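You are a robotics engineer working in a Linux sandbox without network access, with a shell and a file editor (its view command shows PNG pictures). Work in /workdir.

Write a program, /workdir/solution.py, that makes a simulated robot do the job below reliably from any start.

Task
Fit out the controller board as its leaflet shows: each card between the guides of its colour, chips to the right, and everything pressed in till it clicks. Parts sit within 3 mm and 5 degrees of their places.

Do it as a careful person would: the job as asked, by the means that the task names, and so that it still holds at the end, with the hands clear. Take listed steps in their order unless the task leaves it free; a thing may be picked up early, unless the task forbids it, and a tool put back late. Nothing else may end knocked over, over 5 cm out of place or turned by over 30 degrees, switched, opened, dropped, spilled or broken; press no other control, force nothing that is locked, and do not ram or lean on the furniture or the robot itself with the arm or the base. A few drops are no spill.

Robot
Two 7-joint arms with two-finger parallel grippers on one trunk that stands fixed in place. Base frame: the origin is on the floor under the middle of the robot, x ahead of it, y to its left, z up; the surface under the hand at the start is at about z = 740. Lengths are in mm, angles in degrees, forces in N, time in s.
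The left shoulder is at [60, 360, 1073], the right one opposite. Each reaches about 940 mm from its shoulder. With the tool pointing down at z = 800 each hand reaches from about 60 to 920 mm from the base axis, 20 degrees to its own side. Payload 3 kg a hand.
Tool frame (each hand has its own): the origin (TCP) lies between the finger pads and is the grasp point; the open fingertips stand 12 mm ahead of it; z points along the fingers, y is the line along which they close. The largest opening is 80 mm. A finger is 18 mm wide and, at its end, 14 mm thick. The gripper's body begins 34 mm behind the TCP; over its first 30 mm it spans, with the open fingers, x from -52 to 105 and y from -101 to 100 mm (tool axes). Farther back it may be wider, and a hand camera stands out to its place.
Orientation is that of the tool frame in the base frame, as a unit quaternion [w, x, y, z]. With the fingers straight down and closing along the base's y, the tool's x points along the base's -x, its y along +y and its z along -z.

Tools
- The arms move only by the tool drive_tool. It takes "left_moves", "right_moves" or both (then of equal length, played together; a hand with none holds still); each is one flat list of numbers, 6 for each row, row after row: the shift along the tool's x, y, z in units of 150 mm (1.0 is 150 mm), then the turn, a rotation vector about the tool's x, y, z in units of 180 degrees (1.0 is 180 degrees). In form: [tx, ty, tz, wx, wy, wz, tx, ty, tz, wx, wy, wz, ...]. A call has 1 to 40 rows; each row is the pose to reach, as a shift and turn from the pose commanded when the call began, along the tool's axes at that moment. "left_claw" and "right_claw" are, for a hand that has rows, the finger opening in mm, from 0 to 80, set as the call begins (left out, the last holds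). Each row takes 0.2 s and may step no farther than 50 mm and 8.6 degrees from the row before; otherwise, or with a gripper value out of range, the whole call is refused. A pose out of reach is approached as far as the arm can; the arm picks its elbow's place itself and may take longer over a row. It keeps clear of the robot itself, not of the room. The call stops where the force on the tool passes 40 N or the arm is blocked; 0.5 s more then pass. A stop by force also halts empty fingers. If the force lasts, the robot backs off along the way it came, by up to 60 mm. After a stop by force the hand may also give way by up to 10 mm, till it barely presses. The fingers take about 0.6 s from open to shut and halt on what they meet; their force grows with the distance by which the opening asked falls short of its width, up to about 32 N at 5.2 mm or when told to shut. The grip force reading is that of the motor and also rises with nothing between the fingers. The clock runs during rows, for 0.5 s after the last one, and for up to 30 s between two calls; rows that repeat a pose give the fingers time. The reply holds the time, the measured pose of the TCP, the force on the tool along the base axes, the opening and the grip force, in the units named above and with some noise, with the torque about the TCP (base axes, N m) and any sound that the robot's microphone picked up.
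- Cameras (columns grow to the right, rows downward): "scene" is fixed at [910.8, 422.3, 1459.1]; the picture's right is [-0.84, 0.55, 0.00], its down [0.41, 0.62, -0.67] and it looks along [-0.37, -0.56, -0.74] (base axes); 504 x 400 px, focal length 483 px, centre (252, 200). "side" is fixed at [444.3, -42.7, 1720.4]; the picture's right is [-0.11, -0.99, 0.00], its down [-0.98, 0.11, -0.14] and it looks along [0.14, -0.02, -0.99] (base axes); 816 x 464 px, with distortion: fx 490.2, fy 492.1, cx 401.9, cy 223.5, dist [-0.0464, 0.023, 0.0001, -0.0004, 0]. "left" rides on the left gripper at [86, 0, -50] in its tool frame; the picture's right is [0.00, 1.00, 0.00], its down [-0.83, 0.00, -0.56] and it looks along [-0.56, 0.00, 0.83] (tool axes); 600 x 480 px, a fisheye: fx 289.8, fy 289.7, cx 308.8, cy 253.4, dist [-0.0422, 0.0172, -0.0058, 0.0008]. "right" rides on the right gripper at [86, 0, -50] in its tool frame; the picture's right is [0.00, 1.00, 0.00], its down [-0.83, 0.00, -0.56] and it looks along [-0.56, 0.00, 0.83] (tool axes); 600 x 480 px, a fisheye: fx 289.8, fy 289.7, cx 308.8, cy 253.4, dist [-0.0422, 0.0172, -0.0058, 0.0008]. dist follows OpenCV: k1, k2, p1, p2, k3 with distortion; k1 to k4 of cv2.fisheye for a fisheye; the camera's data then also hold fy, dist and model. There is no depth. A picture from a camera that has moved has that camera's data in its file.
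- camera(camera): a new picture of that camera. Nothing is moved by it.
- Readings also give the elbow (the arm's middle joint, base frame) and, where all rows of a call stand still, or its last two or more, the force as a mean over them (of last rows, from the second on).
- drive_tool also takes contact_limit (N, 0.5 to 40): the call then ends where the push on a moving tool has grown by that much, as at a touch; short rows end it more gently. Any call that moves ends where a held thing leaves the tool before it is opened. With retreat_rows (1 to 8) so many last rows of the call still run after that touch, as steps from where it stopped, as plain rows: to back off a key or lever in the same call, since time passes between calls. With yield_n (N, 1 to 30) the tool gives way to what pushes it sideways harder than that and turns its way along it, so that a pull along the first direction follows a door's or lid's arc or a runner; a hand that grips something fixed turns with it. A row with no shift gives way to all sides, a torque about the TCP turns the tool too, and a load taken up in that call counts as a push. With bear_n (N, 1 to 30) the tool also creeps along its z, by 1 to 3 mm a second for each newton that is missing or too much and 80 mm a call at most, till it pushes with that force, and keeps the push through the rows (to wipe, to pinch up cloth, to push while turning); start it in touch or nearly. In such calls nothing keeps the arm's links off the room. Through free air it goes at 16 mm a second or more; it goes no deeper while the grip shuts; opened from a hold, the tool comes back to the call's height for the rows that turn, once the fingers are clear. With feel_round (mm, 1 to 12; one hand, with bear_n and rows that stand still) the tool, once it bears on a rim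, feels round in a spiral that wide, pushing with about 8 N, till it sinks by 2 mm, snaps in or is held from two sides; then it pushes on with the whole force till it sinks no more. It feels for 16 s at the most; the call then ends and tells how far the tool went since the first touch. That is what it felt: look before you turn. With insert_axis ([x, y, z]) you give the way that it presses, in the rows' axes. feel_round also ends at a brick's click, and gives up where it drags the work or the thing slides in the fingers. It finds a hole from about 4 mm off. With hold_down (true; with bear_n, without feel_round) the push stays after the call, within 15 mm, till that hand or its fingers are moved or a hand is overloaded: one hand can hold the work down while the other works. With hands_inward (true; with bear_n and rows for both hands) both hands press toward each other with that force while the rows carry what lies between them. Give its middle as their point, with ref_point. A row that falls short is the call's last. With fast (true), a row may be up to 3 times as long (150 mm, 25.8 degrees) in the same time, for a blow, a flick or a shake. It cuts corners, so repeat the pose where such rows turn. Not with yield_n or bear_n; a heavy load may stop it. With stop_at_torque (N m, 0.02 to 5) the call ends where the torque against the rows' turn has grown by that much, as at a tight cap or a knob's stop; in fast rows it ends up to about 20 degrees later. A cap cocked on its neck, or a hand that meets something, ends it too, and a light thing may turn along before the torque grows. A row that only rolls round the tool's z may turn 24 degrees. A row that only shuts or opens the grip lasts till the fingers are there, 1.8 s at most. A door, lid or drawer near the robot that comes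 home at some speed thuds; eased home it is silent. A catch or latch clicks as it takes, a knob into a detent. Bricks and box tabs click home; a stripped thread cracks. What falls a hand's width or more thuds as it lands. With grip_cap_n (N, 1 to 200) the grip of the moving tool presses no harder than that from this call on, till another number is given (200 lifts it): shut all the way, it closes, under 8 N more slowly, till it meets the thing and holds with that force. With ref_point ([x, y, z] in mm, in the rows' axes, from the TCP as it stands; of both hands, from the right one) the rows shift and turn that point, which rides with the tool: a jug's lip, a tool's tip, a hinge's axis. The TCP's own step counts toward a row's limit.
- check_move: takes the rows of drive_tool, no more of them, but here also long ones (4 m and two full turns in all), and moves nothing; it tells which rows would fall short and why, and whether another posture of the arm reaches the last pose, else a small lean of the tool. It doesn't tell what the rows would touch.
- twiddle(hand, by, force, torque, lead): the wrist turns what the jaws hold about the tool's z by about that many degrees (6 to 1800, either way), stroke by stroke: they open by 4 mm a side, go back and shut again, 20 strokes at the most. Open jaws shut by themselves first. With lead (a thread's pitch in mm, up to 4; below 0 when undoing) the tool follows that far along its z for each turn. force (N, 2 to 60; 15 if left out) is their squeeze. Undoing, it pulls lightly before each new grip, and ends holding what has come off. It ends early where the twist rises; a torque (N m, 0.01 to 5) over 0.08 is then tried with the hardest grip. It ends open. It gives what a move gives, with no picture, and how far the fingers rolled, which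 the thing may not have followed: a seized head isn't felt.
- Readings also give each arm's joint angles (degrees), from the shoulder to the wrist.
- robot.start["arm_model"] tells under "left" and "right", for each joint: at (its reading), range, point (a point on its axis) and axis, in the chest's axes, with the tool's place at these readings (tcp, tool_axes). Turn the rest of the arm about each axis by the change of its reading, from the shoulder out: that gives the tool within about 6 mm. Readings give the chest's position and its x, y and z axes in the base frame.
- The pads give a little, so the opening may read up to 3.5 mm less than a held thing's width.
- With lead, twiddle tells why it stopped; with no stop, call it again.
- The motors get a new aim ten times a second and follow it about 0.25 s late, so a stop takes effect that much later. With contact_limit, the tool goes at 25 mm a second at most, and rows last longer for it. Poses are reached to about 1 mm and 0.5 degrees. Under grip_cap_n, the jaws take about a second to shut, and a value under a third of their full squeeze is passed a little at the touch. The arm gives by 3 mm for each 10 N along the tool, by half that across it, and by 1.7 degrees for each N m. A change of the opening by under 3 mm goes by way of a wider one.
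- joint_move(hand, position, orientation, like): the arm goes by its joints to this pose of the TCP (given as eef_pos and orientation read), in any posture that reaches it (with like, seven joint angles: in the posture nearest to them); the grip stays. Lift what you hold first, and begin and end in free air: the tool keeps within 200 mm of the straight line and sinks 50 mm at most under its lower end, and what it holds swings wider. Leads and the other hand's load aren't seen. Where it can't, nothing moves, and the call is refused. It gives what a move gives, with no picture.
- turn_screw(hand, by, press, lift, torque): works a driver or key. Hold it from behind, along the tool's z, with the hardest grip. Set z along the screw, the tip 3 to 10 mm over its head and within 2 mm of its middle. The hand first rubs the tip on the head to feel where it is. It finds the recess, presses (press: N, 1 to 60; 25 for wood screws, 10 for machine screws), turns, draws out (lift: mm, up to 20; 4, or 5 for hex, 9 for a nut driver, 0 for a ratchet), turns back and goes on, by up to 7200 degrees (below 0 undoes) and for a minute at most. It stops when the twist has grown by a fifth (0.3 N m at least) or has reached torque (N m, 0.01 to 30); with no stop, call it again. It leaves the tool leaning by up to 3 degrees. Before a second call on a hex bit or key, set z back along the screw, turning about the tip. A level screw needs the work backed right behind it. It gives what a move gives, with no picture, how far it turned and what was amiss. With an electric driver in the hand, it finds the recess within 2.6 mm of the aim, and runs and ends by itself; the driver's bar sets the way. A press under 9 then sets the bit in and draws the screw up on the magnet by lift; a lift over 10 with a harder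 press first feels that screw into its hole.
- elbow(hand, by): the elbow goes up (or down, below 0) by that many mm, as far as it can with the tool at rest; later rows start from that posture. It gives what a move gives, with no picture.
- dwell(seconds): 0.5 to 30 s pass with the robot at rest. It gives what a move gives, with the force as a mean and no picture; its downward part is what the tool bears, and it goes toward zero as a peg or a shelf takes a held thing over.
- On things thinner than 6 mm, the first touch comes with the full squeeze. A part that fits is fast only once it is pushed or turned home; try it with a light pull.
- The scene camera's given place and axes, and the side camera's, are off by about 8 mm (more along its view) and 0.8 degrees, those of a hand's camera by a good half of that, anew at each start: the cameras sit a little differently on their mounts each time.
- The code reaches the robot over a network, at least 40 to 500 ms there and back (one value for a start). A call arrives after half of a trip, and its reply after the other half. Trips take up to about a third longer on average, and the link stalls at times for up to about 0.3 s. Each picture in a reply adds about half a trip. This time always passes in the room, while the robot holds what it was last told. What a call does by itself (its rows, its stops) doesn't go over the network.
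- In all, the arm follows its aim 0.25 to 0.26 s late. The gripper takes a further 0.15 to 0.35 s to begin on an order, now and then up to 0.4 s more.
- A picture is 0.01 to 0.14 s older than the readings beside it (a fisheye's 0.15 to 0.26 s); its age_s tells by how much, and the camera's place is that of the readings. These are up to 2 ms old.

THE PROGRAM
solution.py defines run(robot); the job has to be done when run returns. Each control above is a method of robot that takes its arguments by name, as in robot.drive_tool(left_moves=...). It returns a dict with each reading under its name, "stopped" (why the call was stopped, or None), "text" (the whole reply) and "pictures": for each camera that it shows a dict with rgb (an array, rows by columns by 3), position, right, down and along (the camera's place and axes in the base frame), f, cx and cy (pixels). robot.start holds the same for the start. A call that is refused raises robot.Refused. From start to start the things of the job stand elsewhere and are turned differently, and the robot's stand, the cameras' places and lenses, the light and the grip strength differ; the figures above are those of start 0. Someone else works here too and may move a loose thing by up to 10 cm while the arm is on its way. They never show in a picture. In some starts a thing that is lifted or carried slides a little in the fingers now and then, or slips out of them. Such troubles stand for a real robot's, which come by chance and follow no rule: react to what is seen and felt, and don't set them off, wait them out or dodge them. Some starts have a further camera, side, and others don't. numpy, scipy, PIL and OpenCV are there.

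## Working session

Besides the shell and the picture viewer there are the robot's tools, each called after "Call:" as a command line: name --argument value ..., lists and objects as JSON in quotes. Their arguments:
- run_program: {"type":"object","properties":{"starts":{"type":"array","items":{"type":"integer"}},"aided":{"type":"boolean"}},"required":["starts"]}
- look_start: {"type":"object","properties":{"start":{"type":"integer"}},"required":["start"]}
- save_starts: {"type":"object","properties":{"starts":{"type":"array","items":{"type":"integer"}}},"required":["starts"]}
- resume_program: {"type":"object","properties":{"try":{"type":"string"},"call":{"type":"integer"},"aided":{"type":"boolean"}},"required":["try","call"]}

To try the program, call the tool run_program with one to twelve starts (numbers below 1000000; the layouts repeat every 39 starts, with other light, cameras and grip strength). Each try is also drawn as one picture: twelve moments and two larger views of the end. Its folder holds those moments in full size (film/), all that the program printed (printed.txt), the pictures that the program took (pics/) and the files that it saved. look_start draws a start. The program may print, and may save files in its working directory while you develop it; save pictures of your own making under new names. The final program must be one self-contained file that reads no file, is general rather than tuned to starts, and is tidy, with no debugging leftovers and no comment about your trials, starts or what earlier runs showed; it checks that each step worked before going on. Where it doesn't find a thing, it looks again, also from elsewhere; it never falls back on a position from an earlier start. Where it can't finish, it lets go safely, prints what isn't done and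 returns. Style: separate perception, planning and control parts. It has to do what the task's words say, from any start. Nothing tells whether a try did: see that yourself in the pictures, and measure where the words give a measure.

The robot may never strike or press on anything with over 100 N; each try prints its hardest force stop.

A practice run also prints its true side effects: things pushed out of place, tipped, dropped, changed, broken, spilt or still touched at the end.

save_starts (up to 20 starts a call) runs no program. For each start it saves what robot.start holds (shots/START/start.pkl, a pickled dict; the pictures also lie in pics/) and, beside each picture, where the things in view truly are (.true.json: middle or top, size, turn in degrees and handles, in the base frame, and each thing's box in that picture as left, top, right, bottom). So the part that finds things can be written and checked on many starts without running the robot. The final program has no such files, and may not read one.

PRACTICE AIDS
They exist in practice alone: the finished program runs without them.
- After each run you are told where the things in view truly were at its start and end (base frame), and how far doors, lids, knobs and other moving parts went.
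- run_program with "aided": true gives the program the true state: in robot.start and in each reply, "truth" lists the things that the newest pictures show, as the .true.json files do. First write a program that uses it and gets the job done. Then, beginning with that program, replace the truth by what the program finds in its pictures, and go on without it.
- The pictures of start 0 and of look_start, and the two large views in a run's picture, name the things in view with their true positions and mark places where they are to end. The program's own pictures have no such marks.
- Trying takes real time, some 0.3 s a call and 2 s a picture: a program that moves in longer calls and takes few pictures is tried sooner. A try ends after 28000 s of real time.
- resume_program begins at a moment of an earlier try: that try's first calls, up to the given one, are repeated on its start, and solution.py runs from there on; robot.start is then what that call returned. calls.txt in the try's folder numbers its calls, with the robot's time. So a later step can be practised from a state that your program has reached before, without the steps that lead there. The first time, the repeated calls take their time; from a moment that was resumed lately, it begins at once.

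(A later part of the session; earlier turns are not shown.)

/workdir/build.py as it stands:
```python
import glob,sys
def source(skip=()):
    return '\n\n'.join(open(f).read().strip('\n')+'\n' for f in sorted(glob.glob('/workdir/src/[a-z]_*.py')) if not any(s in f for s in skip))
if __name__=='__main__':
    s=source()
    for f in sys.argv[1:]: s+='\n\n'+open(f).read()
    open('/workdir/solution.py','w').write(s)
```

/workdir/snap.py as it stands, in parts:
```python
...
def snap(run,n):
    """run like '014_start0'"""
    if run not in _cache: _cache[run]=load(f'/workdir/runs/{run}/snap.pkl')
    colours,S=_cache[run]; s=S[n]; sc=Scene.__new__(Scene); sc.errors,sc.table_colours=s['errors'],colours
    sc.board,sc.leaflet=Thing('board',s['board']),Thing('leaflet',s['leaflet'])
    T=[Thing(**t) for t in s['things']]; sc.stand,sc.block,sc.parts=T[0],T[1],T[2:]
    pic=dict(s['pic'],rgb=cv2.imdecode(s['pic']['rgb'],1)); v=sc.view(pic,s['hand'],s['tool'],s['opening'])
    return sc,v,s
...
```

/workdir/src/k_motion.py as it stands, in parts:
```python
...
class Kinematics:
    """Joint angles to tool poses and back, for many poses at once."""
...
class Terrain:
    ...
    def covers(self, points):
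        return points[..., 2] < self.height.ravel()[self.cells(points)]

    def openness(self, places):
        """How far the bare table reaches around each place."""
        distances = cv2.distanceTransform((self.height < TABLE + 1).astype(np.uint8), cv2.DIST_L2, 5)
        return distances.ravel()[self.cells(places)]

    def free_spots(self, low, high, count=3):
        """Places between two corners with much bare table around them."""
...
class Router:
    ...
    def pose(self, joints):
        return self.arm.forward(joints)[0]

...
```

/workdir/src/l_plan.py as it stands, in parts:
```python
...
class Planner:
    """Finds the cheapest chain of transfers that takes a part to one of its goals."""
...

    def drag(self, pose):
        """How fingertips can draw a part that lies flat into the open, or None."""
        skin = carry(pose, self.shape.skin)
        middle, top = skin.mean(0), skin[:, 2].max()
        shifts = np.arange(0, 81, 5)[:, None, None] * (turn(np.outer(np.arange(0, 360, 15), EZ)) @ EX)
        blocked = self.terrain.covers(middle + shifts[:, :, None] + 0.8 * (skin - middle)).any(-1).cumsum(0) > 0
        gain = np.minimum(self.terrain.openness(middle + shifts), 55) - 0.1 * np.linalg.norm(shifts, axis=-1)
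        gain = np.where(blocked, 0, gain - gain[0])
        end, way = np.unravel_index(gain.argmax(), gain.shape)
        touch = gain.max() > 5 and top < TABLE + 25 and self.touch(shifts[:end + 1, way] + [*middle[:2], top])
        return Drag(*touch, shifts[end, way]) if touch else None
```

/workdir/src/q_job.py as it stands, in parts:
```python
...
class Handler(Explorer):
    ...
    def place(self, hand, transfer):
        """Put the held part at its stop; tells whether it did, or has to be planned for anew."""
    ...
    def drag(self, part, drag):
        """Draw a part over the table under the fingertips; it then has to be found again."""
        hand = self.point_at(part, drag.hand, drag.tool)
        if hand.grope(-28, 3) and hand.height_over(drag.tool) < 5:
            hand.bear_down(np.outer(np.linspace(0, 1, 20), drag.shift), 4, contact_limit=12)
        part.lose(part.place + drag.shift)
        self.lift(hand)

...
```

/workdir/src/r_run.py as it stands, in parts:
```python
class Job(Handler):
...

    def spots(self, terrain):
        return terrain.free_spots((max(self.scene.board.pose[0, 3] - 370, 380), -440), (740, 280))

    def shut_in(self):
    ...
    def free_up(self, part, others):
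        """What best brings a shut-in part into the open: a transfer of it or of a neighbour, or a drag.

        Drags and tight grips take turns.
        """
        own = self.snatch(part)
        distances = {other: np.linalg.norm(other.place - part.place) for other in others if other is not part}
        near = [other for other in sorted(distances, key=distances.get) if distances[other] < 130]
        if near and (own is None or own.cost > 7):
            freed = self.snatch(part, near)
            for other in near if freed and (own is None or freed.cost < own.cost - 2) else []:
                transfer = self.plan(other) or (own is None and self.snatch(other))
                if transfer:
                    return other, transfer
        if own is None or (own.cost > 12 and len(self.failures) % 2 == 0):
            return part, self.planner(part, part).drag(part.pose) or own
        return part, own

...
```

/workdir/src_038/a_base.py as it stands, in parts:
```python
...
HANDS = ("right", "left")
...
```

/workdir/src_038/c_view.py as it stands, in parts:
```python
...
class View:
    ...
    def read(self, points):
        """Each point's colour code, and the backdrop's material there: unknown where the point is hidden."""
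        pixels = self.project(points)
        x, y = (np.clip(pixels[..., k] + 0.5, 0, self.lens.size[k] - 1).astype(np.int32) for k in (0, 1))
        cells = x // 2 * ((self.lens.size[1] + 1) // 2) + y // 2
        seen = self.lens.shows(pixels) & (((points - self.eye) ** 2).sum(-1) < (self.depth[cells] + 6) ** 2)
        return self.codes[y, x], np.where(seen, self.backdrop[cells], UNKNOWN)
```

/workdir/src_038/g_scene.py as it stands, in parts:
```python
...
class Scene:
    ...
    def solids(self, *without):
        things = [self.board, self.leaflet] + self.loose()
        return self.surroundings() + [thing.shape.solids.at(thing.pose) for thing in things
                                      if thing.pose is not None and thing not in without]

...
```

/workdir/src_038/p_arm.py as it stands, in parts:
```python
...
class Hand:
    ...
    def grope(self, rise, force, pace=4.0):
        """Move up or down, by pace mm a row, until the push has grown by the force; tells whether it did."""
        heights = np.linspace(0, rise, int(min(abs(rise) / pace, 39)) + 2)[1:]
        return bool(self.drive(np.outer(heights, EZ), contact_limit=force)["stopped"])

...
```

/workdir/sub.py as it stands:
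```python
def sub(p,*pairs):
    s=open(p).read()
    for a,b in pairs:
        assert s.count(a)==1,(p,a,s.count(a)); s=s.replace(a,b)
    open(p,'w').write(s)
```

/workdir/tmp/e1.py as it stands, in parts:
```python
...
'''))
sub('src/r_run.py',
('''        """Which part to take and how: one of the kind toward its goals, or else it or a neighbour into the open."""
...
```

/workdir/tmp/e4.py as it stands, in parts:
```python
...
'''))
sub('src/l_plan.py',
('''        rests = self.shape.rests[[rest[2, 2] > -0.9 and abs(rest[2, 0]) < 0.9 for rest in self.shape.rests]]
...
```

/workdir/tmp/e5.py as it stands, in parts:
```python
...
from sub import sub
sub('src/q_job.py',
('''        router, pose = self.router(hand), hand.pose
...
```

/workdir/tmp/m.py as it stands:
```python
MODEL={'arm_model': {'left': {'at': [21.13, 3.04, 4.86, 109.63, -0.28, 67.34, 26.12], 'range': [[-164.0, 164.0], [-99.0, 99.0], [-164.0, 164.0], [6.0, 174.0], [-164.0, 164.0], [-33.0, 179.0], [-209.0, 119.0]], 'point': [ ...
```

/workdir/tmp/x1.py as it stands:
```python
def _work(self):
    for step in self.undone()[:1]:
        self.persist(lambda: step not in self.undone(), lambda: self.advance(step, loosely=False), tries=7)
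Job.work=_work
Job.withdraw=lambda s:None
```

Call:
run_program --starts '[691,692,671,685,667,663,664,665,666,668,669,670]' --aided true

```text
start 691: the program ran to its end; ended at 731 s after 505 calls; force stops 0; side effects: none; picture: runs/041_start691/film.png
truly, at the start (base frame, mm): white circuit card middle [656.0, 45.0, 787.0], turned -90.0 degrees; red circuit card middle [657.0, -29.0, 787.0], turned -90.0 degrees; yellow circuit card middle [656.0, 115.0, 787.0], turned -90.0 degrees; green circuit card middle [657.0, 7.0, 787.0], turned -90.0 degrees; blue circuit card middle [656.0, 79.0, 787.0], turned -90.0 degrees; relay middle [694.0, -323.0, 762.0], turned 45.0 degrees; blade fuse middle [565.0, 99.0, 744.0], turned 7.0 degrees; relay middle [525.0, -176.0, 762.0], turned -82.0 degrees; blade fuse middle [718.0, -149.0, 746.0], turned 0.0 degrees; green loop plug middle [822.0, -283.0, 759.0], turned -6.0 degrees; orange loop plug middle [500.0, -282.0, 759.0], turned 117.0 degrees; capacitor middle [785.0, -335.0, 763.0], turned 121.0 degrees; memory cell middle [859.0, -318.0, 757.0], turned -172.0 degrees; card stand middle [656.0, 46.0, 753.0], turned -90.0 degrees; parts block middle [675.0, -169.0, 747.0], turned -90.0 degrees; force sensor middle [685.0, 475.0, 752.0], turned -90.0 degrees
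truly, at the end (base frame, mm): white circuit card middle [838.0, 84.0, 797.0], turned -90.0 degrees; red circuit card middle [838.0, 47.0, 797.0], turned -90.0 degrees; yellow circuit card middle [838.0, 11.0, 797.0], turned -90.0 degrees; green circuit card middle [838.0, -25.0, 797.0], turned -90.0 degrees; blue circuit card middle [838.0, -61.0, 797.0], turned -90.0 degrees; relay middle [863.0, -108.0, 777.0], turned -90.0 degrees; blade fuse middle [814.0, -108.0, 770.0], turned -90.0 degrees; relay middle [863.0, -155.0, 777.0], turned 90.0 degrees; blade fuse middle [814.0, -155.0, 770.0], turned -90.0 degrees; green loop plug middle [765.0, -100.0, 774.0], turned -90.0 degrees; orange loop plug middle [765.0, -158.0, 775.0], turned -90.0 degrees; capacitor middle [860.0, -203.0, 776.0], turned -163.0 degrees; memory cell middle [795.0, -203.0, 770.0], turned -60.0 degrees; force sensor middle [685.0, 475.0, 752.0], turned -90.0 degrees
All parts have clicked home.
cpu 98 sim 731 calls 505

start 692: the program ran to its end; ended at 712 s after 460 calls; force stops 0; side effects: none; picture: runs/041_start692/film.png
truly, at the start (base frame, mm): white circuit card middle [571.0, 143.0, 787.0], turned -89.0 degrees; red circuit card middle [572.0, 69.0, 787.0], turned -89.0 degrees; yellow circuit card middle [570.0, 213.0, 787.0], turned -89.0 degrees; green circuit card middle [572.0, 105.0, 787.0], turned -89.0 degrees; blue circuit card middle [571.0, 177.0, 787.0], turned -89.0 degrees; relay middle [575.0, -303.0, 762.0], turned 157.0 degrees; blade fuse middle [415.0, -72.0, 744.0], turned -43.0 degrees; relay middle [453.0, 33.0, 762.0], turned 23.0 degrees; blade fuse middle [618.0, -28.0, 746.0], turned 0.0 degrees; green loop plug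 middle [751.0, -305.0, 759.0], turned -66.0 degrees; orange loop plug middle [867.0, -292.0, 759.0], turned -140.0 degrees; capacitor middle [432.0, -163.0, 763.0], turned -165.0 degrees; memory cell middle [500.0, -39.0, 757.0], turned 90.0 degrees; card stand middle [571.0, 145.0, 753.0], turned -89.0 degrees; parts block middle [575.0, -118.0, 747.0], turned -90.0 degrees; controller leaflet middle [926.0, -30.0, 873.0], turned -89.0 degrees
truly, at the end (base frame, mm): white circuit card middle [738.0, 135.0, 797.0], turned -90.0 degrees; red circuit card middle [738.0, 97.0, 797.0], turned -90.0 degrees; yellow circuit card middle [738.0, 61.0, 797.0], turned -90.0 degrees; green circuit card middle [738.0, 25.0, 797.0], turned -90.0 degrees; blue circuit card middle [738.0, -11.0, 797.0], turned -90.0 degrees; relay middle [763.0, -105.0, 778.0], turned -90.0 degrees; blade fuse middle [714.0, -58.0, 771.0], turned 90.0 degrees; relay middle [763.0, -57.0, 777.0], turned -90.0 degrees; blade fuse middle [714.0, -105.0, 770.0], turned 90.0 degrees; green loop plug middle [665.0, -49.0, 774.0], turned 90.0 degrees; orange loop plug middle [665.0, -108.0, 774.0], turned -90.0 degrees; capacitor middle [760.0, -153.0, 776.0], turned 104.0 degrees; memory cell middle [695.0, -153.0, 770.0], turned 13.0 degrees; force sensor middle [585.0, 525.0, 752.0], turned -90.0 degrees; stop button middle [665.0, 520.0, 752.0], turned -90.0 degrees; parts block middle [576.0, -120.0, 747.0], turned -89.0 degrees
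All parts have clicked home.
cpu 96 sim 712 calls 460

start 671: the program ran to its end; ended at 674 s after 422 calls; force stops 0; side effects: none; picture: runs/041_start671/film.png
truly, at the start (base frame, mm): white circuit card middle [576.0, 79.0, 787.0], turned -83.0 degrees; red circuit card middle [585.0, 6.0, 787.0], turned -83.0 degrees; yellow circuit card middle [568.0, 149.0, 787.0], turned -83.0 degrees; green circuit card middle [581.0, 42.0, 787.0], turned -83.0 degrees; blue circuit card middle [572.0, 113.0, 787.0], turned -83.0 degrees; relay middle [843.0, -318.0, 762.0], turned 172.0 degrees; blade fuse middle [840.0, -233.0, 758.0], turned 127.0 degrees; relay middle [659.0, -296.0, 762.0], turned -177.0 degrees; blade fuse middle [561.0, -98.0, 744.0], turned 144.0 degrees; green loop plug middle [460.0, -155.0, 759.0], turned 84.0 degrees; orange loop plug middle [500.0, -96.0, 759.0], turned -115.0 degrees; capacitor middle [780.0, -303.0, 763.0], turned 141.0 degrees; memory cell middle [595.0, -299.0, 757.0], turned -64.0 degrees; card stand middle [576.0, 81.0, 753.0], turned -83.0 degrees; stop button middle [715.0, 470.0, 752.0], turned -90.0 degrees; force sensor middle [635.0, 475.0, 752.0], turned -90.0 degrees
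truly, at the end (base frame, mm): white circuit card middle [788.0, 84.0, 797.0], turned -90.0 degrees; red circuit card middle [788.0, 47.0, 797.0], turned -90.0 degrees; yellow circuit card middle [788.0, 11.0, 797.0], turned -90.0 degrees; green circuit card middle [788.0, -25.0, 797.0], turned -90.0 degrees; blue circuit card middle [788.0, -61.0, 797.0], turned -90.0 degrees; relay middle [813.0, -108.0, 777.0], turned -90.0 degrees; blade fuse middle [764.0, -108.0, 771.0], turned -90.0 degrees; relay middle [813.0, -155.0, 777.0], turned 90.0 degrees; blade fuse middle [764.0, -155.0, 770.0], turned -90.0 degrees; green loop plug middle [715.0, -100.0, 774.0], turned -90.0 degrees; orange loop plug middle [715.0, -158.0, 775.0], turned 91.0 degrees; capacitor middle [810.0, -203.0, 777.0], turned 34.0 degrees; memory cell middle [745.0, -203.0, 770.0], turned 168.0 degrees; force sensor middle [635.0, 475.0, 752.0], turned -90.0 degrees; stop button middle [715.0, 470.0, 752.0], turned -90.0 degrees; parts block middle [625.0, -168.0, 747.0], turned -90.0 degrees
All parts have clicked home.
cpu 94 sim 674 calls 422

start 685: the program ran to its end; ended at 840 s after 558 calls; force stops 0; side effects: none; picture: runs/041_start685/film.png
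truly, at the start (base frame, mm): white circuit card middle [675.0, 123.0, 787.0], turned -88.0 degrees; red circuit card middle [678.0, 50.0, 787.0], turned -88.0 degrees; yellow circuit card middle [673.0, 194.0, 787.0], turned -88.0 degrees; green circuit card middle [677.0, 86.0, 787.0], turned -88.0 degrees; blue circuit card middle [674.0, 158.0, 787.0], turned -88.0 degrees; relay middle [702.0, -392.0, 762.0], turned 40.0 degrees; blade fuse middle [694.0, -272.0, 744.0], turned -25.0 degrees; relay middle [549.0, 60.0, 762.0], turned -139.0 degrees; blade fuse middle [721.0, -141.0, 746.0], turned 180.0 degrees; green loop plug middle [744.0, -214.0, 759.0], turned 158.0 degrees; orange loop plug middle [907.0, -245.0, 759.0], turned 11.0 degrees; capacitor middle [808.0, -348.0, 763.0], turned 94.0 degrees; memory cell middle [698.0, -6.0, 757.0], turned -56.0 degrees; card stand middle [675.0, 125.0, 753.0], turned -88.0 degrees; parts block middle [675.0, -119.0, 747.0], turned -90.0 degrees; controller leaflet middle [1035.0, 40.0, 873.0], turned -86.0 degrees
truly, at the end (base frame, mm): white circuit card middle [838.0, 134.0, 797.0], turned -90.0 degrees; red circuit card middle [838.0, 97.0, 797.0], turned -90.0 degrees; yellow circuit card middle [838.0, 61.0, 797.0], turned -90.0 degrees; green circuit card middle [838.0, 25.0, 797.0], turned -90.0 degrees; blue circuit card middle [838.0, -11.0, 797.0], turned -90.0 degrees; relay middle [863.0, -105.0, 778.0], turned -90.0 degrees; blade fuse middle [814.0, -58.0, 770.0], turned 90.0 degrees; relay middle [864.0, -58.0, 778.0], turned -90.0 degrees; blade fuse middle [814.0, -105.0, 770.0], turned -90.0 degrees; green loop plug middle [765.0, -50.0, 774.0], turned 90.0 degrees; orange loop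 plug middle [765.0, -108.0, 774.0], turned -90.0 degrees; capacitor middle [860.0, -153.0, 776.0], turned -177.0 degrees; memory cell middle [795.0, -153.0, 770.0], turned -38.0 degrees; force sensor middle [685.0, 525.0, 752.0], turned -90.0 degrees
Trying again, as the white card is caught on something.
All parts have clicked home.
cpu 104 sim 840 calls 558

start 667: the program ran to its end; ended at 805 s after 458 calls; force stops 0; side effects: none; picture: runs/041_start667/film.png
truly, at the start (base frame, mm): white circuit card middle [575.0, 113.0, 787.0], turned -90.0 degrees; red circuit card middle [575.0, 40.0, 787.0], turned -90.0 degrees; yellow circuit card middle [575.0, 184.0, 787.0], turned -90.0 degrees; green circuit card middle [575.0, 76.0, 787.0], turned -90.0 degrees; blue circuit card middle [575.0, 148.0, 787.0], turned -90.0 degrees; relay middle [626.0, -362.0, 762.0], turned -157.0 degrees; blade fuse middle [462.0, 159.0, 744.0], turned 89.0 degrees; relay middle [749.0, -339.0, 762.0], turned -87.0 degrees; blade fuse middle [468.0, 25.0, 744.0], turned 77.0 degrees; green loop plug middle [929.0, -228.0, 759.0], turned 12.0 degrees; orange loop plug middle [508.0, -269.0, 759.0], turned -150.0 degrees; capacitor middle [489.0, -32.0, 763.0], turned 75.0 degrees; memory cell middle [429.0, -92.0, 757.0], turned 79.0 degrees; parts block middle [575.0, -118.0, 747.0], turned -90.0 degrees; card stand middle [575.0, 115.0, 753.0], turned -90.0 degrees; controller leaflet middle [925.0, 32.0, 873.0], turned -92.0 degrees
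truly, at the end (base frame, mm): white circuit card middle [738.0, 135.0, 797.0], turned -90.0 degrees; red circuit card middle [738.0, 97.0, 797.0], turned -90.0 degrees; yellow circuit card middle [738.0, 61.0, 797.0], turned -90.0 degrees; green circuit card middle [738.0, 25.0, 797.0], turned -90.0 degrees; blue circuit card middle [738.0, -11.0, 797.0], turned -90.0 degrees; relay middle [763.0, -58.0, 777.0], turned -90.0 degrees; blade fuse middle [714.0, -58.0, 770.0], turned 90.0 degrees; relay middle [763.0, -104.0, 777.0], turned 90.0 degrees; blade fuse middle [714.0, -105.0, 770.0], turned 90.0 degrees; green loop plug middle [665.0, -50.0, 774.0], turned 90.0 degrees; orange loop plug middle [665.0, -108.0, 774.0], turned -90.0 degrees; capacitor middle [760.0, -153.0, 776.0], turned -19.0 degrees; memory cell middle [695.0, -153.0, 770.0], turned -63.0 degrees; force sensor middle [585.0, 525.0, 752.0], turned -90.0 degrees; stop button middle [665.0, 520.0, 752.0], turned -90.0 degrees; parts block middle [577.0, -119.0, 747.0], turned -89.0 degrees
All parts have clicked home.
cpu 101 sim 805 calls 458

start 663: the program ran to its end; ended at 692 s after 484 calls; force stops 0; side effects: none; picture: runs/041_start663/film.png
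truly, at the start (base frame, mm): white circuit card middle [558.0, 73.0, 787.0], turned -89.0 degrees; red circuit card middle [560.0, -1.0, 787.0], turned -89.0 degrees; yellow circuit card middle [556.0, 143.0, 787.0], turned -89.0 degrees; green circuit card middle [559.0, 35.0, 787.0], turned -89.0 degrees; blue circuit card middle [557.0, 107.0, 787.0], turned -89.0 degrees; relay middle [457.0, -83.0, 762.0], turned -4.0 degrees; blade fuse middle [749.0, -277.0, 744.0], turned 133.0 degrees; relay middle [438.0, 124.0, 762.0], turned 49.0 degrees; blade fuse middle [573.0, -301.0, 744.0], turned 40.0 degrees; green loop plug middle [649.0, -228.0, 759.0], turned -56.0 degrees; orange loop plug middle [659.0, -291.0, 759.0], turned -84.0 degrees; capacitor middle [403.0, -237.0, 763.0], turned 34.0 degrees; memory cell middle [483.0, -150.0, 757.0], turned 23.0 degrees; card stand middle [558.0, 75.0, 753.0], turned -89.0 degrees; parts block middle [575.0, -118.0, 747.0], turned -90.0 degrees
truly, at the end (base frame, mm): white circuit card middle [738.0, 135.0, 797.0], turned -90.0 degrees; red circuit card middle [738.0, 97.0, 797.0], turned -90.0 degrees; yellow circuit card middle [738.0, 61.0, 797.0], turned -90.0 degrees; green circuit card middle [738.0, 25.0, 797.0], turned -90.0 degrees; blue circuit card middle [738.0, -11.0, 797.0], turned -90.0 degrees; relay middle [763.0, -58.0, 777.0], turned -90.0 degrees; blade fuse middle [714.0, -105.0, 770.0], turned 90.0 degrees; relay middle [763.0, -105.0, 777.0], turned -90.0 degrees; blade fuse middle [714.0, -58.0, 771.0], turned 90.0 degrees; green loop plug middle [665.0, -49.0, 774.0], turned -90.0 degrees; orange loop plug middle [665.0, -108.0, 774.0], turned 90.0 degrees; capacitor middle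 [760.0, -153.0, 776.0], turned -113.0 degrees; memory cell middle [695.0, -153.0, 770.0], turned -129.0 degrees; force sensor middle [585.0, 525.0, 752.0], turned -90.0 degrees; stop button middle [665.0, 520.0, 752.0], turned -90.0 degrees; parts block middle [575.0, -119.0, 747.0], turned -90.0 degrees
All parts have clicked home.
cpu 104 sim 692 calls 484

start 664: the program ran to its end; ended at 692 s after 487 calls; force stops 0; side effects: none; picture: runs/041_start664/film.png
truly, at the start (base frame, mm): white circuit card middle [574.0, 144.0, 787.0], turned -108.0 degrees; red circuit card middle [551.0, 74.0, 787.0], turned -108.0 degrees; yellow circuit card middle [596.0, 211.0, 787.0], turned -108.0 degrees; green circuit card middle [562.0, 108.0, 787.0], turned -108.0 degrees; blue circuit card middle [585.0, 177.0, 787.0], turned -108.0 degrees; relay middle [740.0, -292.0, 762.0], turned -79.0 degrees; blade fuse middle [627.0, -421.0, 744.0], turned -140.0 degrees; relay middle [558.0, 12.0, 762.0], turned 93.0 degrees; blade fuse middle [654.0, -319.0, 744.0], turned 83.0 degrees; green loop plug middle [453.0, -18.0, 759.0], turned 31.0 degrees; orange loop plug middle [599.0, -236.0, 759.0], turned 25.0 degrees; capacitor middle [503.0, -199.0, 763.0], turned -60.0 degrees; memory cell middle [717.0, -242.0, 757.0], turned -164.0 degrees; card stand middle [574.0, 146.0, 753.0], turned -108.0 degrees; parts block middle [575.0, -118.0, 747.0], turned -90.0 degrees; stop button middle [665.0, 520.0, 752.0], turned -90.0 degrees
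truly, at the end (base frame, mm): white circuit card middle [738.0, 135.0, 797.0], turned -90.0 degrees; red circuit card middle [738.0, 97.0, 797.0], turned -90.0 degrees; yellow circuit card middle [738.0, 61.0, 797.0], turned -90.0 degrees; green circuit card middle [738.0, 25.0, 797.0], turned -90.0 degrees; blue circuit card middle [738.0, -11.0, 797.0], turned -90.0 degrees; relay middle [763.0, -104.0, 777.0], turned 90.0 degrees; blade fuse middle [714.0, -105.0, 770.0], turned 90.0 degrees; relay middle [763.0, -58.0, 777.0], turned 90.0 degrees; blade fuse middle [714.0, -58.0, 770.0], turned -90.0 degrees; green loop plug middle [665.0, -50.0, 775.0], turned -90.0 degrees; orange loop plug middle [665.0, -108.0, 774.0], turned -90.0 degrees; capacitor middle [760.0, -153.0, 776.0], turned -10.0 degrees; memory cell middle [695.0, -153.0, 770.0], turned 171.0 degrees; force sensor middle [585.0, 525.0, 752.0], turned -90.0 degrees; stop button middle [665.0, 520.0, 752.0], turned -90.0 degrees; parts block middle [575.0, -117.0, 747.0], turned -90.0 degrees
Trying again, as the right arm was stopped on its way.
All parts have clicked home.
cpu 113 sim 692 calls 487

start 665: the program ran to its end; ended at 886 s after 447 calls; force stops 0; side effects: none; picture: runs/041_start665/film.png
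truly, at the start (base frame, mm): white circuit card middle [555.0, 98.0, 787.0], turned -90.0 degrees; red circuit card middle [555.0, 24.0, 787.0], turned -90.0 degrees; yellow circuit card middle [555.0, 168.0, 787.0], turned -90.0 degrees; green circuit card middle [555.0, 60.0, 787.0], turned -90.0 degrees; blue circuit card middle [555.0, 132.0, 787.0], turned -90.0 degrees; relay middle [452.0, -50.0, 762.0], turned 14.0 degrees; blade fuse middle [524.0, -153.0, 744.0], turned 82.0 degrees; relay middle [521.0, -87.0, 762.0], turned 44.0 degrees; blade fuse middle [619.0, -101.0, 744.0], turned -88.0 degrees; green loop plug middle [585.0, -367.0, 759.0], turned -104.0 degrees; orange loop plug middle [630.0, -239.0, 759.0], turned 50.0 degrees; capacitor middle [760.0, -249.0, 763.0], turned -154.0 degrees; memory cell middle [676.0, -252.0, 757.0], turned -7.0 degrees; card stand middle [555.0, 100.0, 753.0], turned -90.0 degrees; parts block middle [575.0, -118.0, 747.0], turned -90.0 degrees
truly, at the end (base frame, mm): white circuit card middle [738.0, 134.0, 797.0], turned -90.0 degrees; red circuit card middle [738.0, 97.0, 797.0], turned -90.0 degrees; yellow circuit card middle [738.0, 61.0, 797.0], turned -90.0 degrees; green circuit card middle [738.0, 25.0, 797.0], turned -90.0 degrees; blue circuit card middle [738.0, -11.0, 797.0], turned -90.0 degrees; relay middle [763.0, -58.0, 777.0], turned -90.0 degrees; blade fuse middle [714.0, -105.0, 770.0], turned 90.0 degrees; relay middle [763.0, -105.0, 777.0], turned -90.0 degrees; blade fuse middle [714.0, -58.0, 771.0], turned 90.0 degrees; green loop plug middle [665.0, -50.0, 775.0], turned 90.0 degrees; orange loop plug middle [665.0, -108.0, 774.0], turned 90.0 degrees; capacitor middle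 [760.0, -153.0, 776.0], turned -178.0 degrees; memory cell middle [695.0, -153.0, 770.0], turned 112.0 degrees; force sensor middle [585.0, 525.0, 752.0], turned -90.0 degrees; stop button middle [665.0, 520.0, 752.0], turned -90.0 degrees; parts block middle [575.0, -118.0, 747.0], turned -90.0 degrees
All parts have clicked home.
cpu 104 sim 886 calls 447

start 666: the program ran to its end; ended at 691 s after 475 calls; force stops 0; side effects: none; picture: runs/041_start666/film.png
truly, at the start (base frame, mm): white circuit card middle [560.0, 77.0, 787.0], turned -96.0 degrees; red circuit card middle [552.0, 4.0, 787.0], turned -96.0 degrees; yellow circuit card middle [567.0, 147.0, 787.0], turned -96.0 degrees; green circuit card middle [556.0, 40.0, 787.0], turned -96.0 degrees; blue circuit card middle [564.0, 111.0, 787.0], turned -96.0 degrees; relay middle [773.0, -211.0, 750.0], turned -22.0 degrees; blade fuse middle [856.0, -265.0, 744.0], turned -83.0 degrees; relay middle [507.0, -291.0, 762.0], turned 150.0 degrees; blade fuse middle [702.0, -265.0, 744.0], turned -179.0 degrees; green loop plug middle [387.0, -134.0, 759.0], turned 67.0 degrees; orange loop plug middle [811.0, -332.0, 759.0], turned 80.0 degrees; capacitor middle [459.0, -82.0, 763.0], turned 109.0 degrees; memory cell middle [763.0, -286.0, 757.0], turned -98.0 degrees; card stand middle [560.0, 79.0, 753.0], turned -96.0 degrees; controller leaflet middle [939.0, -10.0, 873.0], turned -90.0 degrees; parts block middle [575.0, -118.0, 747.0], turned -90.0 degrees
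truly, at the end (base frame, mm): white circuit card middle [738.0, 135.0, 797.0], turned -90.0 degrees; red circuit card middle [738.0, 97.0, 797.0], turned -90.0 degrees; yellow circuit card middle [738.0, 61.0, 797.0], turned -90.0 degrees; green circuit card middle [738.0, 25.0, 797.0], turned -90.0 degrees; blue circuit card middle [738.0, -11.0, 797.0], turned -90.0 degrees; relay middle [763.0, -105.0, 777.0], turned -90.0 degrees; blade fuse middle [714.0, -105.0, 770.0], turned 90.0 degrees; relay middle [763.0, -58.0, 777.0], turned 90.0 degrees; blade fuse middle [714.0, -58.0, 770.0], turned -90.0 degrees; green loop plug middle [665.0, -50.0, 774.0], turned -90.0 degrees; orange loop plug middle [665.0, -107.0, 774.0], turned 90.0 degrees; capacitor middle [760.0, -153.0, 777.0], turned -15.0 degrees; memory cell middle [695.0, -153.0, 770.0], turned 27.0 degrees; force sensor middle [585.0, 525.0, 752.0], turned -90.0 degrees; stop button middle [665.0, 520.0, 752.0], turned -90.0 degrees; parts block middle [575.0, -118.0, 747.0], turned -90.0 degrees
All parts have clicked home.
cpu 108 sim 691 calls 475

start 668: the program ran to its end; ended at 843 s after 580 calls; force stops 0; side effects: none; picture: runs/041_start668/film.png
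truly, at the start (base frame, mm): white circuit card middle [575.0, 63.0, 787.0], turned -90.0 degrees; red circuit card middle [575.0, -10.0, 787.0], turned -90.0 degrees; yellow circuit card middle [575.0, 134.0, 787.0], turned -90.0 degrees; green circuit card middle [575.0, 26.0, 787.0], turned -90.0 degrees; blue circuit card middle [575.0, 98.0, 787.0], turned -90.0 degrees; relay middle [637.0, 275.0, 762.0], turned -71.0 degrees; blade fuse middle [667.0, -249.0, 747.0], turned 91.0 degrees; relay middle [466.0, -281.0, 762.0], turned -49.0 degrees; blade fuse middle [500.0, -183.0, 744.0], turned -85.0 degrees; green loop plug middle [635.0, -432.0, 759.0], turned 134.0 degrees; orange loop plug middle [455.0, -87.0, 759.0], turned 54.0 degrees; capacitor middle [787.0, -311.0, 763.0], turned 142.0 degrees; memory cell middle [589.0, -404.0, 757.0], turned 79.0 degrees; card stand middle [575.0, 65.0, 753.0], turned -90.0 degrees; parts block middle [575.0, -168.0, 747.0], turned -90.0 degrees
truly, at the end (base frame, mm): white circuit card middle [738.0, 85.0, 797.0], turned -90.0 degrees; red circuit card middle [738.0, 47.0, 797.0], turned -90.0 degrees; yellow circuit card middle [738.0, 11.0, 797.0], turned -90.0 degrees; green circuit card middle [738.0, -25.0, 797.0], turned -90.0 degrees; blue circuit card middle [738.0, -61.0, 797.0], turned -90.0 degrees; relay middle [763.0, -155.0, 778.0], turned -90.0 degrees; blade fuse middle [715.0, -155.0, 771.0], turned -90.0 degrees; relay middle [763.0, -108.0, 777.0], turned -90.0 degrees; blade fuse middle [714.0, -108.0, 771.0], turned -90.0 degrees; green loop plug middle [665.0, -100.0, 775.0], turned 90.0 degrees; orange loop plug middle [665.0, -158.0, 775.0], turned 90.0 degrees; capacitor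 middle [760.0, -203.0, 776.0], turned -105.0 degrees; memory cell middle [695.0, -203.0, 770.0], turned 26.0 degrees; force sensor middle [585.0, 475.0, 752.0], turned -90.0 degrees; stop button middle [665.0, 470.0, 752.0], turned -90.0 degrees; parts block middle [576.0, -169.0, 747.0], turned -90.0 degrees
Trying again, as the green card has left the fingers.
Trying again, as the fingers met something beside the fuse.
Trying again, as the left arm was stopped on its way.
All parts have clicked home.
cpu 131 sim 843 calls 580

start 669: the program ran to its end; ended at 622 s after 445 calls; force stops 0; side effects: none; picture: runs/041_start669/film.png
truly, at the start (base frame, mm): white circuit card middle [564.0, 161.0, 787.0], turned -103.0 degrees; red circuit card middle [548.0, 89.0, 787.0], turned -103.0 degrees; yellow circuit card middle [580.0, 230.0, 787.0], turned -103.0 degrees; green circuit card middle [556.0, 124.0, 787.0], turned -103.0 degrees; blue circuit card middle [572.0, 195.0, 787.0], turned -103.0 degrees; relay middle [472.0, 76.0, 762.0], turned 175.0 degrees; blade fuse middle [444.0, -201.0, 744.0], turned 167.0 degrees; relay middle [689.0, -303.0, 762.0], turned -49.0 degrees; blade fuse middle [558.0, -354.0, 744.0], turned -56.0 degrees; green loop plug middle [485.0, -147.0, 759.0], turned -78.0 degrees; orange loop plug middle [602.0, 8.0, 759.0], turned 139.0 degrees; capacitor middle [595.0, -291.0, 763.0], turned -141.0 degrees; memory cell middle [678.0, -235.0, 757.0], turned -43.0 degrees; card stand middle [565.0, 163.0, 753.0], turned -103.0 degrees; parts block middle [575.0, -118.0, 747.0], turned -90.0 degrees
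truly, at the end (base frame, mm): white circuit card middle [738.0, 135.0, 797.0], turned -90.0 degrees; red circuit card middle [738.0, 97.0, 797.0], turned -90.0 degrees; yellow circuit card middle [738.0, 61.0, 797.0], turned -90.0 degrees; green circuit card middle [738.0, 25.0, 797.0], turned -90.0 degrees; blue circuit card middle [738.0, -11.0, 797.0], turned -90.0 degrees; relay middle [763.0, -105.0, 777.0], turned 90.0 degrees; blade fuse middle [714.0, -105.0, 771.0], turned -90.0 degrees; relay middle [763.0, -58.0, 777.0], turned -90.0 degrees; blade fuse middle [714.0, -58.0, 770.0], turned -90.0 degrees; green loop plug middle [665.0, -50.0, 774.0], turned 90.0 degrees; orange loop plug middle [665.0, -108.0, 775.0], turned 91.0 degrees; capacitor middle [760.0, -152.0, 777.0], turned -176.0 degrees; memory cell middle [695.0, -153.0, 770.0], turned -40.0 degrees; force sensor middle [585.0, 525.0, 752.0], turned -90.0 degrees; stop button middle [665.0, 520.0, 752.0], turned -90.0 degrees; parts block middle [575.0, -118.0, 747.0], turned -90.0 degrees
All parts have clicked home.
cpu 95 sim 622 calls 445

start 670: the program ran to its end; ended at 659 s after 438 calls; force stops 0; side effects: none; picture: runs/041_start670/film.png
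truly, at the start (base frame, mm): white circuit card middle [562.0, 169.0, 787.0], turned -106.0 degrees; red circuit card middle [542.0, 99.0, 787.0], turned -106.0 degrees; yellow circuit card middle [582.0, 237.0, 787.0], turned -106.0 degrees; green circuit card middle [552.0, 133.0, 787.0], turned -106.0 degrees; blue circuit card middle [572.0, 202.0, 787.0], turned -106.0 degrees; relay middle [468.0, -127.0, 762.0], turned 73.0 degrees; blade fuse middle [462.0, 21.0, 744.0], turned 112.0 degrees; relay middle [809.0, -303.0, 762.0], turned 140.0 degrees; blade fuse middle [744.0, -210.0, 746.0], turned 90.0 degrees; green loop plug middle [723.0, -264.0, 759.0], turned 90.0 degrees; orange loop plug middle [649.0, -333.0, 759.0], turned 75.0 degrees; capacitor middle [586.0, -247.0, 763.0], turned -33.0 degrees; memory cell middle [688.0, -246.0, 757.0], turned 165.0 degrees; card stand middle [563.0, 171.0, 753.0], turned -106.0 degrees; parts block middle [575.0, -118.0, 747.0], turned -90.0 degrees; force sensor middle [585.0, 525.0, 752.0], turned -90.0 degrees
truly, at the end (base frame, mm): white circuit card middle [738.0, 135.0, 797.0], turned -90.0 degrees; red circuit card middle [738.0, 97.0, 797.0], turned -90.0 degrees; yellow circuit card middle [738.0, 61.0, 797.0], turned -90.0 degrees; green circuit card middle [738.0, 25.0, 797.0], turned -90.0 degrees; blue circuit card middle [738.0, -11.0, 797.0], turned -90.0 degrees; relay middle [763.0, -105.0, 777.0], turned 90.0 degrees; blade fuse middle [714.0, -58.0, 771.0], turned 90.0 degrees; relay middle [763.0, -58.0, 777.0], turned 90.0 degrees; blade fuse middle [714.0, -105.0, 770.0], turned 90.0 degrees; green loop plug middle [665.0, -50.0, 774.0], turned 90.0 degrees; orange loop plug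 middle [665.0, -108.0, 774.0], turned -90.0 degrees; capacitor middle [761.0, -152.0, 777.0], turned -123.0 degrees; memory cell middle [695.0, -153.0, 770.0], turned 105.0 degrees; force sensor middle [585.0, 525.0, 752.0], turned -90.0 degrees; stop button middle [665.0, 520.0, 752.0], turned -90.0 degrees; card stand middle [563.0, 171.0, 753.0], turned -106.0 degrees
All parts have clicked home.
cpu 96 sim 659 calls 438
```

```bash
cd /workdir; for s in 691 692 671 685 667 663 664 665 666 668 669 670; do echo == $s; grep -E -A0 "^(DRAG|!!|SEEK v[1-9]|PRESS)|ROUGH" runs/041_start$s/log.txt | cut -c1-170; done; for s in 664 668; do grep -B6 -A6 "stopped on its way" runs/041_start$s/log.txt | cut -c1-200; done
```

```text
== 691
PRESS #170 relay right [870.4,-106.4,815.8] tilt25
--
PRESS #206 relay right [870.4,-153.4,815.8] tilt25
--
PRESS #347 fuse right [816.9,-103.5,798.9] tilt15
--
PICK #361 fuse [720.,-153.5,744.5] right ROUGH open47 tilt12 cost20.6
--
SEEK v43-46 [('fuse', '[521.9,-126.5,744.5] up-0.00')] lost []
== 692
DRAG #295 fuse right [618.5,-26.5,764.] tilt0 by [-35.4,35.4,0.]
--
SEEK v38-41 [('fuse', '[587.3,10.1,744.5] up-0.00')] lost []
== 671
PRESS #269 fuse right [767.,-102.3,798.9] tilt15
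== 685
!! #106 the white card is caught on something
SEEK v19-22 [('white card', '[676.1,124.8,821.4] up1.00')] lost []
--
PRESS #236 relay right [871.,-56.1,815.8] tilt25
--
PRESS #252 relay right [870.9,-103.1,815.8] tilt25
--
PICK #370 fuse [725.5,-144.2,746.1] right ROUGH open48 tilt12 cost10.1
--
SEEK v45-48 [('fuse', '[522.2,-90.6,744.5] up0.00')] lost []
--
PICK #460 orange plug [907.4,-245.5,759.5] right ROUGH open29 tilt36 cost6.8
--
SEEK v55-58 [('orange plug', '[513.5,-77.2,759.5] up1.00')] lost []
== 667
PICK #389 green plug [929.2,-226.6,759.5] right ROUGH open31 tilt36 cost16.5
--
SEEK v45-48 [('green plug', '[400.1,-71.4,759.5] up1.00')] lost []
== 663
PRESS #404 fuse right [714.3,-104.2,797.] tilt0
== 664
!! #438 the right arm was stopped on its way
--
SEEK v49-52 [('green plug', '[501.3,-12.3,759.5] up1.00')] lost []
== 665
== 666
== 668
!! #114 the green card has left the fingers
--
SEEK v21-24 [('green card', '[574.2,26.9,821.4] up1.00')] lost []
--
!! #298 the fingers met something beside the fuse
SEEK v40-43 [('fuse', '[448.2,-182.,744.5] up-0.00')] lost []
--
PRESS #447 fuse right [714.2,-155.,797.] tilt0
--
!! #476 the left arm was stopped on its way
--
SEEK v58-61 [('orange plug', '[573.4,-50.5,747.] up0.00')] lost []
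== 669
PRESS #368 fuse right [713.4,-104.6,797.] tilt0
== 670
    v48 track green plug [-0.1,0.4,-0.] [-0.,0.,0.8] g0.60
    #433 618s r grope4 [453.2,-17.6,771.5] F[-0.6,-0.2,-1.] w28.5 
    #434 619s r drive [453.1,-17.6,771.4] F[-0.4,-0.5,-0.3] w13.5 
    #435 621s r grope2.5 [453.9,-16.9,798.9] F[0.6,-0.5,0.] w13.5 
  PLACE #437 home tool[664.2,-49.9,786.4] tilt15 rel23
    #438 625s r joint [616.1,-31.7,880.2] F[0.7,-0.5,-0.6] w0.1 heard: thud the held thing left the tool; the commanded pose i
!! #438 the right arm was stopped on its way
    #440 627s r drive [614.8,-30.,880.6] F[-0.3,0.6,-0.5] w0.1 
SEEK v49-52 [('green plug', '[501.3,-12.3,759.5] up1.00')] lost []
PICK #453 green plug [501.3,-12.3,759.5] right w14 open28 tilt15 cost5.4
    #454 651s r drive [586.1,-13.,892.3] F[-0.4,0.,0.2] w27.8 
    v53 track green plug [-0.,-0.,-0.] [0.,0.,0.9] g0.63
    #459 658s r grope4 [502.2,-12.6,770.7] F[-0.1,0.1,-0.4] w27.8 
    v57 track orange plug [0.5,-0.,-0.] [-0.,0.,0.3] g0.58
    #470 686s l grope4 [455.7,-87.8,765.8] F[-0.1,-0.9,-0.1] w35.5 
    #471 687s l drive [455.8,-87.7,764.9] F[0.2,0.1,-0.5] w20.2 
    #472 690s l grope2.5 [455.5,-87.6,794.] F[0.,-1.1,-0.5] w20.2 
  PLACE #474 home tool[665.,-157.9,779.9] tilt10 rel35
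    #476 697s l joint [613.7,-145.,874.2] F[0.,0.4,0.7] w0.0 heard: thud the held thing left the tool; the commanded pose i
!! #476 the left arm was stopped on its way
    #478 699s l drive [613.3,-145.1,874.6] F[0.4,-1.,-0.1] w0.0 
SEEK v58-61 [('orange plug', '[573.4,-50.5,747.] up0.00')] lost []
PICK #491 orange plug [573.4,-50.5,747.] right w21 open35 tilt5 cost15.1
    #492 724s r drive [583.9,-128.7,892.6] F[-0.8,-0.1,0.2] w35.1 
    v62 track orange plug [-0.1,0.1,-0.] [-0.,-0.2,-0.] g0.78
    #498 734s r grope4 [574.2,-51.5,753.9] F[1.,0.4,-0.5] w35.1 
```

```bash
cd /workdir && python - <<'E'
from sub import sub
sub('src/l_plan.py',
('''    def drag(self, pose):
        """How fingertips can draw a part that lies flat into the open, or None."""
''','''    def drag(self, pose, low, high):
        """How fingertips can draw a part that lies flat into the open, best between two corners; or None."""
'''),
('np.arange(0, 81, 5)[:, None, None]','np.arange(0, 161, 5)[:, None, None]'),
('''        gain = np.minimum(self.terrain.openness(middle + shifts), 55) - 0.1 * np.linalg.norm(shifts, axis=-1)
''','''        ends = (middle + shifts)[..., :2]
        astray = np.linalg.norm(ends - ends.clip(low, high), axis=-1)
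        gain = np.minimum(self.terrain.openness(ends), 55) - 0.1 * np.linalg.norm(shifts, axis=-1) - 0.3 * astray
'''))
sub('src/r_run.py',
('''    def spots(self, terrain):
        return terrain.free_spots((max(self.scene.board.pose[0, 3] - 370, 380), -440), (740, 280))
''','''    def handy(self):
        """Two corners of the part of the bench that the hands reach well."""
        return (max(self.scene.board.pose[0, 3] - 370, 380), -440), (740, 280)

    def spots(self, terrain):
        return terrain.free_spots(*self.handy())
'''),
('.drag(part.pose) or own','.drag(part.pose, *self.handy()) or own'))
E
cat > tmp/t_drag.py <<'E'
import sys; sys.path.insert(0,'/workdir')
from snap import *
exec(open('/workdir/tmp/m.py').read())
for run,n in [('041_start691',42),('041_start692',37),('041_start685',44),('041_start665',36),('041_start670',36),('041_start668',39),('041_start671',30)]:
    sc,v,s=snap(run,n)
    arms={h:Kinematics(MODEL,h) for h in HANDS}
    for p in sc.parts:
        if p.kind=='fuse' and p.pose is not None and p.step is None:
            d=Planner(arms,sc.solids(p),p.shape).drag(p.pose,(max(sc.board.pose[0,3]-370,380),-440),(740,280))
            print(run,p.place.round(),d and (d.hand,d.tool[:3,3].round(),d.shift.round()))
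E
head -c 300 tmp/m.py; python tmp/t_drag.py; grep -n -A2 "ROUGH" runs/041_start691/log.txt | cut -c1-150
```

```text
MODEL={'arm_model': {'left': {'at': [21.13, 3.04, 4.86, 109.63, -0.28, 67.34, 26.12], 'range': [[-164.0, 164.0], [-99.0, 99.0], [-164.0, 164.0], [6.0, 174.0], [-164.0, 164.0], [-33.0, 179.0], [-209.0, 119.0]], 'point': [[60.0, 360.0, 0.0], [60.0, 360.0, 0.0], [75.6, 354.0, 315.6], [149.7, 317.8, 311041_start691 [ 720. -154.  745.] ('right', array([ 718., -150.,  761.]), array([  -0., -150.,    0.]))
041_start692 [620. -23. 746.] ('right', array([619., -16., 767.]), array([-106.,   28.,    0.]))
041_start685 [ 725. -144.  746.] None
041_start665 [ 522. -158.  744.] ('left', array([ 523., -155.,  761.]), array([-29.,   8.,   0.]))
041_start670 [ 748. -207.  746.] ('right', array([ 744., -204.,  766.]), array([-87., -50.,   0.]))
041_start668 [ 667. -244.  747.] None
041_start668 [ 500. -187.  744.] None
041_start671 [557. -96. 744.] ('right', array([560., -98., 761.]), array([-14., -53.,   0.]))
041_start671 [ 840. -232.  762.] None
196:PICK #361 fuse [720.,-153.5,744.5] right ROUGH open47 tilt12 cost20.6
197-    #362 532s r drive [815.7,-104.9,863.7] F[0.5,0.2,0.8] w47.2 
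198-    v42 track fuse [-0.5,0.2,0.] [-0.,0.4,0.] g0.88
```

```bash
cd /workdir && python - <<'E'
from sub import sub
sub('src/l_plan.py',
('''        blocked = self.terrain.covers(middle + shifts[:, :, None] + 0.8 * (skin - middle)).any(-1).cumsum(0) > 0
''','''        covered = self.terrain.covers(middle + shifts[:, :, None] + 0.8 * (skin - middle)).sum(-1)
'''),
('''        gain = np.where(blocked, 0, gain - gain[0])
''','''        gain = np.where((covered > covered[0]).cumsum(0), 0, gain - gain[0])
'''))
sub('src/q_job.py',('hand.grope(-28, 3) and','hand.grope(-32, 3) and'))
E
python tmp/t_drag.py; python res.py 041_start691 41 tmp/x1.py; grep -n -B12 "ROUGH" runs/041_start691/log.txt | cut -c1-150
```

```text
041_start691 [ 720. -154.  745.] ('right', array([ 718., -150.,  761.]), array([  -0., -150.,    0.]))
041_start692 [620. -23. 746.] ('right', array([619., -16., 767.]), array([-106.,   28.,    0.]))
041_start685 [ 725. -144.  746.] None
041_start665 [ 522. -158.  744.] ('left', array([ 523., -155.,  761.]), array([-29.,   8.,   0.]))
041_start670 [ 748. -207.  746.] ('right', array([ 744., -204.,  766.]), array([-87., -50.,   0.]))
041_start668 [ 667. -244.  747.] ('right', array([ 667., -247.,  764.]), array([-13., -48.,   0.]))
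041_start668 [ 500. -187.  744.] None
041_start671 [557. -96. 744.] ('right', array([560., -98., 761.]), array([-14., -53.,   0.]))
041_start671 [ 840. -232.  762.] None
call 351 351 519.5 s camera
184-    #344 511s r drive [806.4,-108.2,795.5] F[1.9,0.7,1.8] w8.3 
185-    #345 512s r drive [805.5,-108.8,794.5] F[-0.7,0.6,0.] w18.5 
186-PRESS #347 fuse right [816.9,-103.5,798.9] tilt15
187-    #348 516s r drive [805.2,-109.2,864.8] F[0.5,0.2,-0.1] w0.1 
188-    v41 track fuse [0.,0.2,-0.] [0.,0.,-0.1] g0.91
189-    #353 522s r grope4 [815.9,-103.5,804.6] F[0.8,-0.3,1.] w0.1 the force on the tool changed by as much as was as
190-    #354 523s r drive [816.1,-102.6,804.3] F[-1.9,1.1,3.9] w0.1 
191-    #355 524s r drive [816.1,-102.7,804.3] F[-2.4,1.4,7.1] w0.1 
192-    #356 525s r drive [815.7,-103.2,803.7] F[-2.3,1.7,10.3] w0.1 
193-    #357 526s r drive [815.6,-103.,801.] F[-1.8,-0.3,8.9] w0.1 
194-    #358 526s r drive [815.1,-104.,799.2] F[-4.7,1.5,10.6] w0.1 heard: snap 
195-    #359 527s r drive [815.6,-104.4,799.1] F[-0.9,0.,1.8] w0.1 
196:PICK #361 fuse [720.,-153.5,744.5] right ROUGH open47 tilt12 cost20.6
```

```bash
cd /workdir && python res.py 041_start691 42 tmp/x1.py
```

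```text
call 365 365 536.5 s camera
```

Call:
resume_program --try "041_start691" --call 365 --aided true

```text
start 691: the program ran to its end; ended at 675 s after 96 calls; force stops 0; side effects: none; picture: runs/042_start691/film.png
truly, at the start (base frame, mm): white circuit card middle [656.0, 45.0, 787.0], turned -90.0 degrees; red circuit card middle [657.0, -29.0, 787.0], turned -90.0 degrees; yellow circuit card middle [656.0, 115.0, 787.0], turned -90.0 degrees; green circuit card middle [657.0, 7.0, 787.0], turned -90.0 degrees; blue circuit card middle [656.0, 79.0, 787.0], turned -90.0 degrees; relay middle [694.0, -323.0, 762.0], turned 45.0 degrees; blade fuse middle [565.0, 99.0, 744.0], turned 7.0 degrees; relay middle [525.0, -176.0, 762.0], turned -82.0 degrees; blade fuse middle [718.0, -149.0, 746.0], turned 0.0 degrees; green loop plug middle [822.0, -283.0, 759.0], turned -6.0 degrees; orange loop plug middle [500.0, -282.0, 759.0], turned 117.0 degrees; capacitor middle [785.0, -335.0, 763.0], turned 121.0 degrees; memory cell middle [859.0, -318.0, 757.0], turned -172.0 degrees; card stand middle [656.0, 46.0, 753.0], turned -90.0 degrees; parts block middle [675.0, -169.0, 747.0], turned -90.0 degrees; force sensor middle [685.0, 475.0, 752.0], turned -90.0 degrees
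truly, at the end (base frame, mm): white circuit card middle [838.0, 84.0, 797.0], turned -90.0 degrees; red circuit card middle [838.0, 47.0, 797.0], turned -90.0 degrees; yellow circuit card middle [838.0, 11.0, 797.0], turned -90.0 degrees; green circuit card middle [838.0, -25.0, 797.0], turned -90.0 degrees; blue circuit card middle [838.0, -61.0, 797.0], turned -90.0 degrees; relay middle [863.0, -108.0, 777.0], turned -90.0 degrees; blade fuse middle [814.0, -108.0, 770.0], turned -90.0 degrees; relay middle [863.0, -155.0, 777.0], turned 90.0 degrees; blade fuse middle [814.0, -155.0, 770.0], turned -90.0 degrees; green loop plug middle [822.0, -283.0, 759.0], turned -6.0 degrees; orange loop plug middle [500.0, -282.0, 759.0], turned 117.0 degrees; capacitor middle [860.0, -203.0, 776.0], turned -163.0 degrees; memory cell middle [795.0, -203.0, 770.0], turned -60.0 degrees; parts block middle [674.0, -171.0, 747.0], turned -90.0 degrees; card stand middle [656.0, 46.0, 753.0], turned -90.0 degrees; controller leaflet middle [1028.0, 40.0, 873.0], turned -93.0 degrees
Not done: orange plug, green plug.
cpu 17 sim 675 calls 93
```

```bash
cd /workdir && cut -c1-170 runs/042_start691/log.txt | head -14
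```

```text
DRAG #0 fuse right [718.4,-150.4,761.] tilt0 by [-0.,-150.,0.]
    #1 542s r drive [720.1,-154.1,863.6] F[-0.2,-0.2,-0.8] w0.0 
    v0 track fuse [0.9,0.3,0.] [0.,-0.5,0.] g0.89
    #7 552s r grope3 [719.2,-151.1,763.6] F[0.8,-0.3,0.7] w0.0 the force on the tool changed by as much as was as
    #8 559s r feel4/0 [719.,-301.1,761.2] F[-0.1,0.8,4.4] w0.0 
SEEK v1-4 [('fuse', '[718.4,-286.1,744.5] up0.00')] lost []
PICK #22 fuse [718.4,-286.1,744.5] right w29 open43 tilt0 cost25.1
    #23 581s r drive [692.7,-287.7,892.5] F[0.4,0.4,-0.4] w43.1 
    v5 track fuse [-0.3,0.2,-0.] [0.,0.4,0.] g0.89
    #28 588s r grope4 [717.,-284.5,753.4] F[-0.5,0.1,0.7] w43.1 
    #29 589s r drive [717.,-284.5,753.3] F[0.6,0.4,0.2] w28.3 
    #30 591s r grope2.5 [716.9,-284.3,781.3] F[-0.1,0.5,0.2] w28.3 
  PLACE #32 table tool[488.9,21.3,753.3] tilt0 rel43
    v6 TRUE [0.4,-0.6,-0.6] tilt 90 vs 90
```

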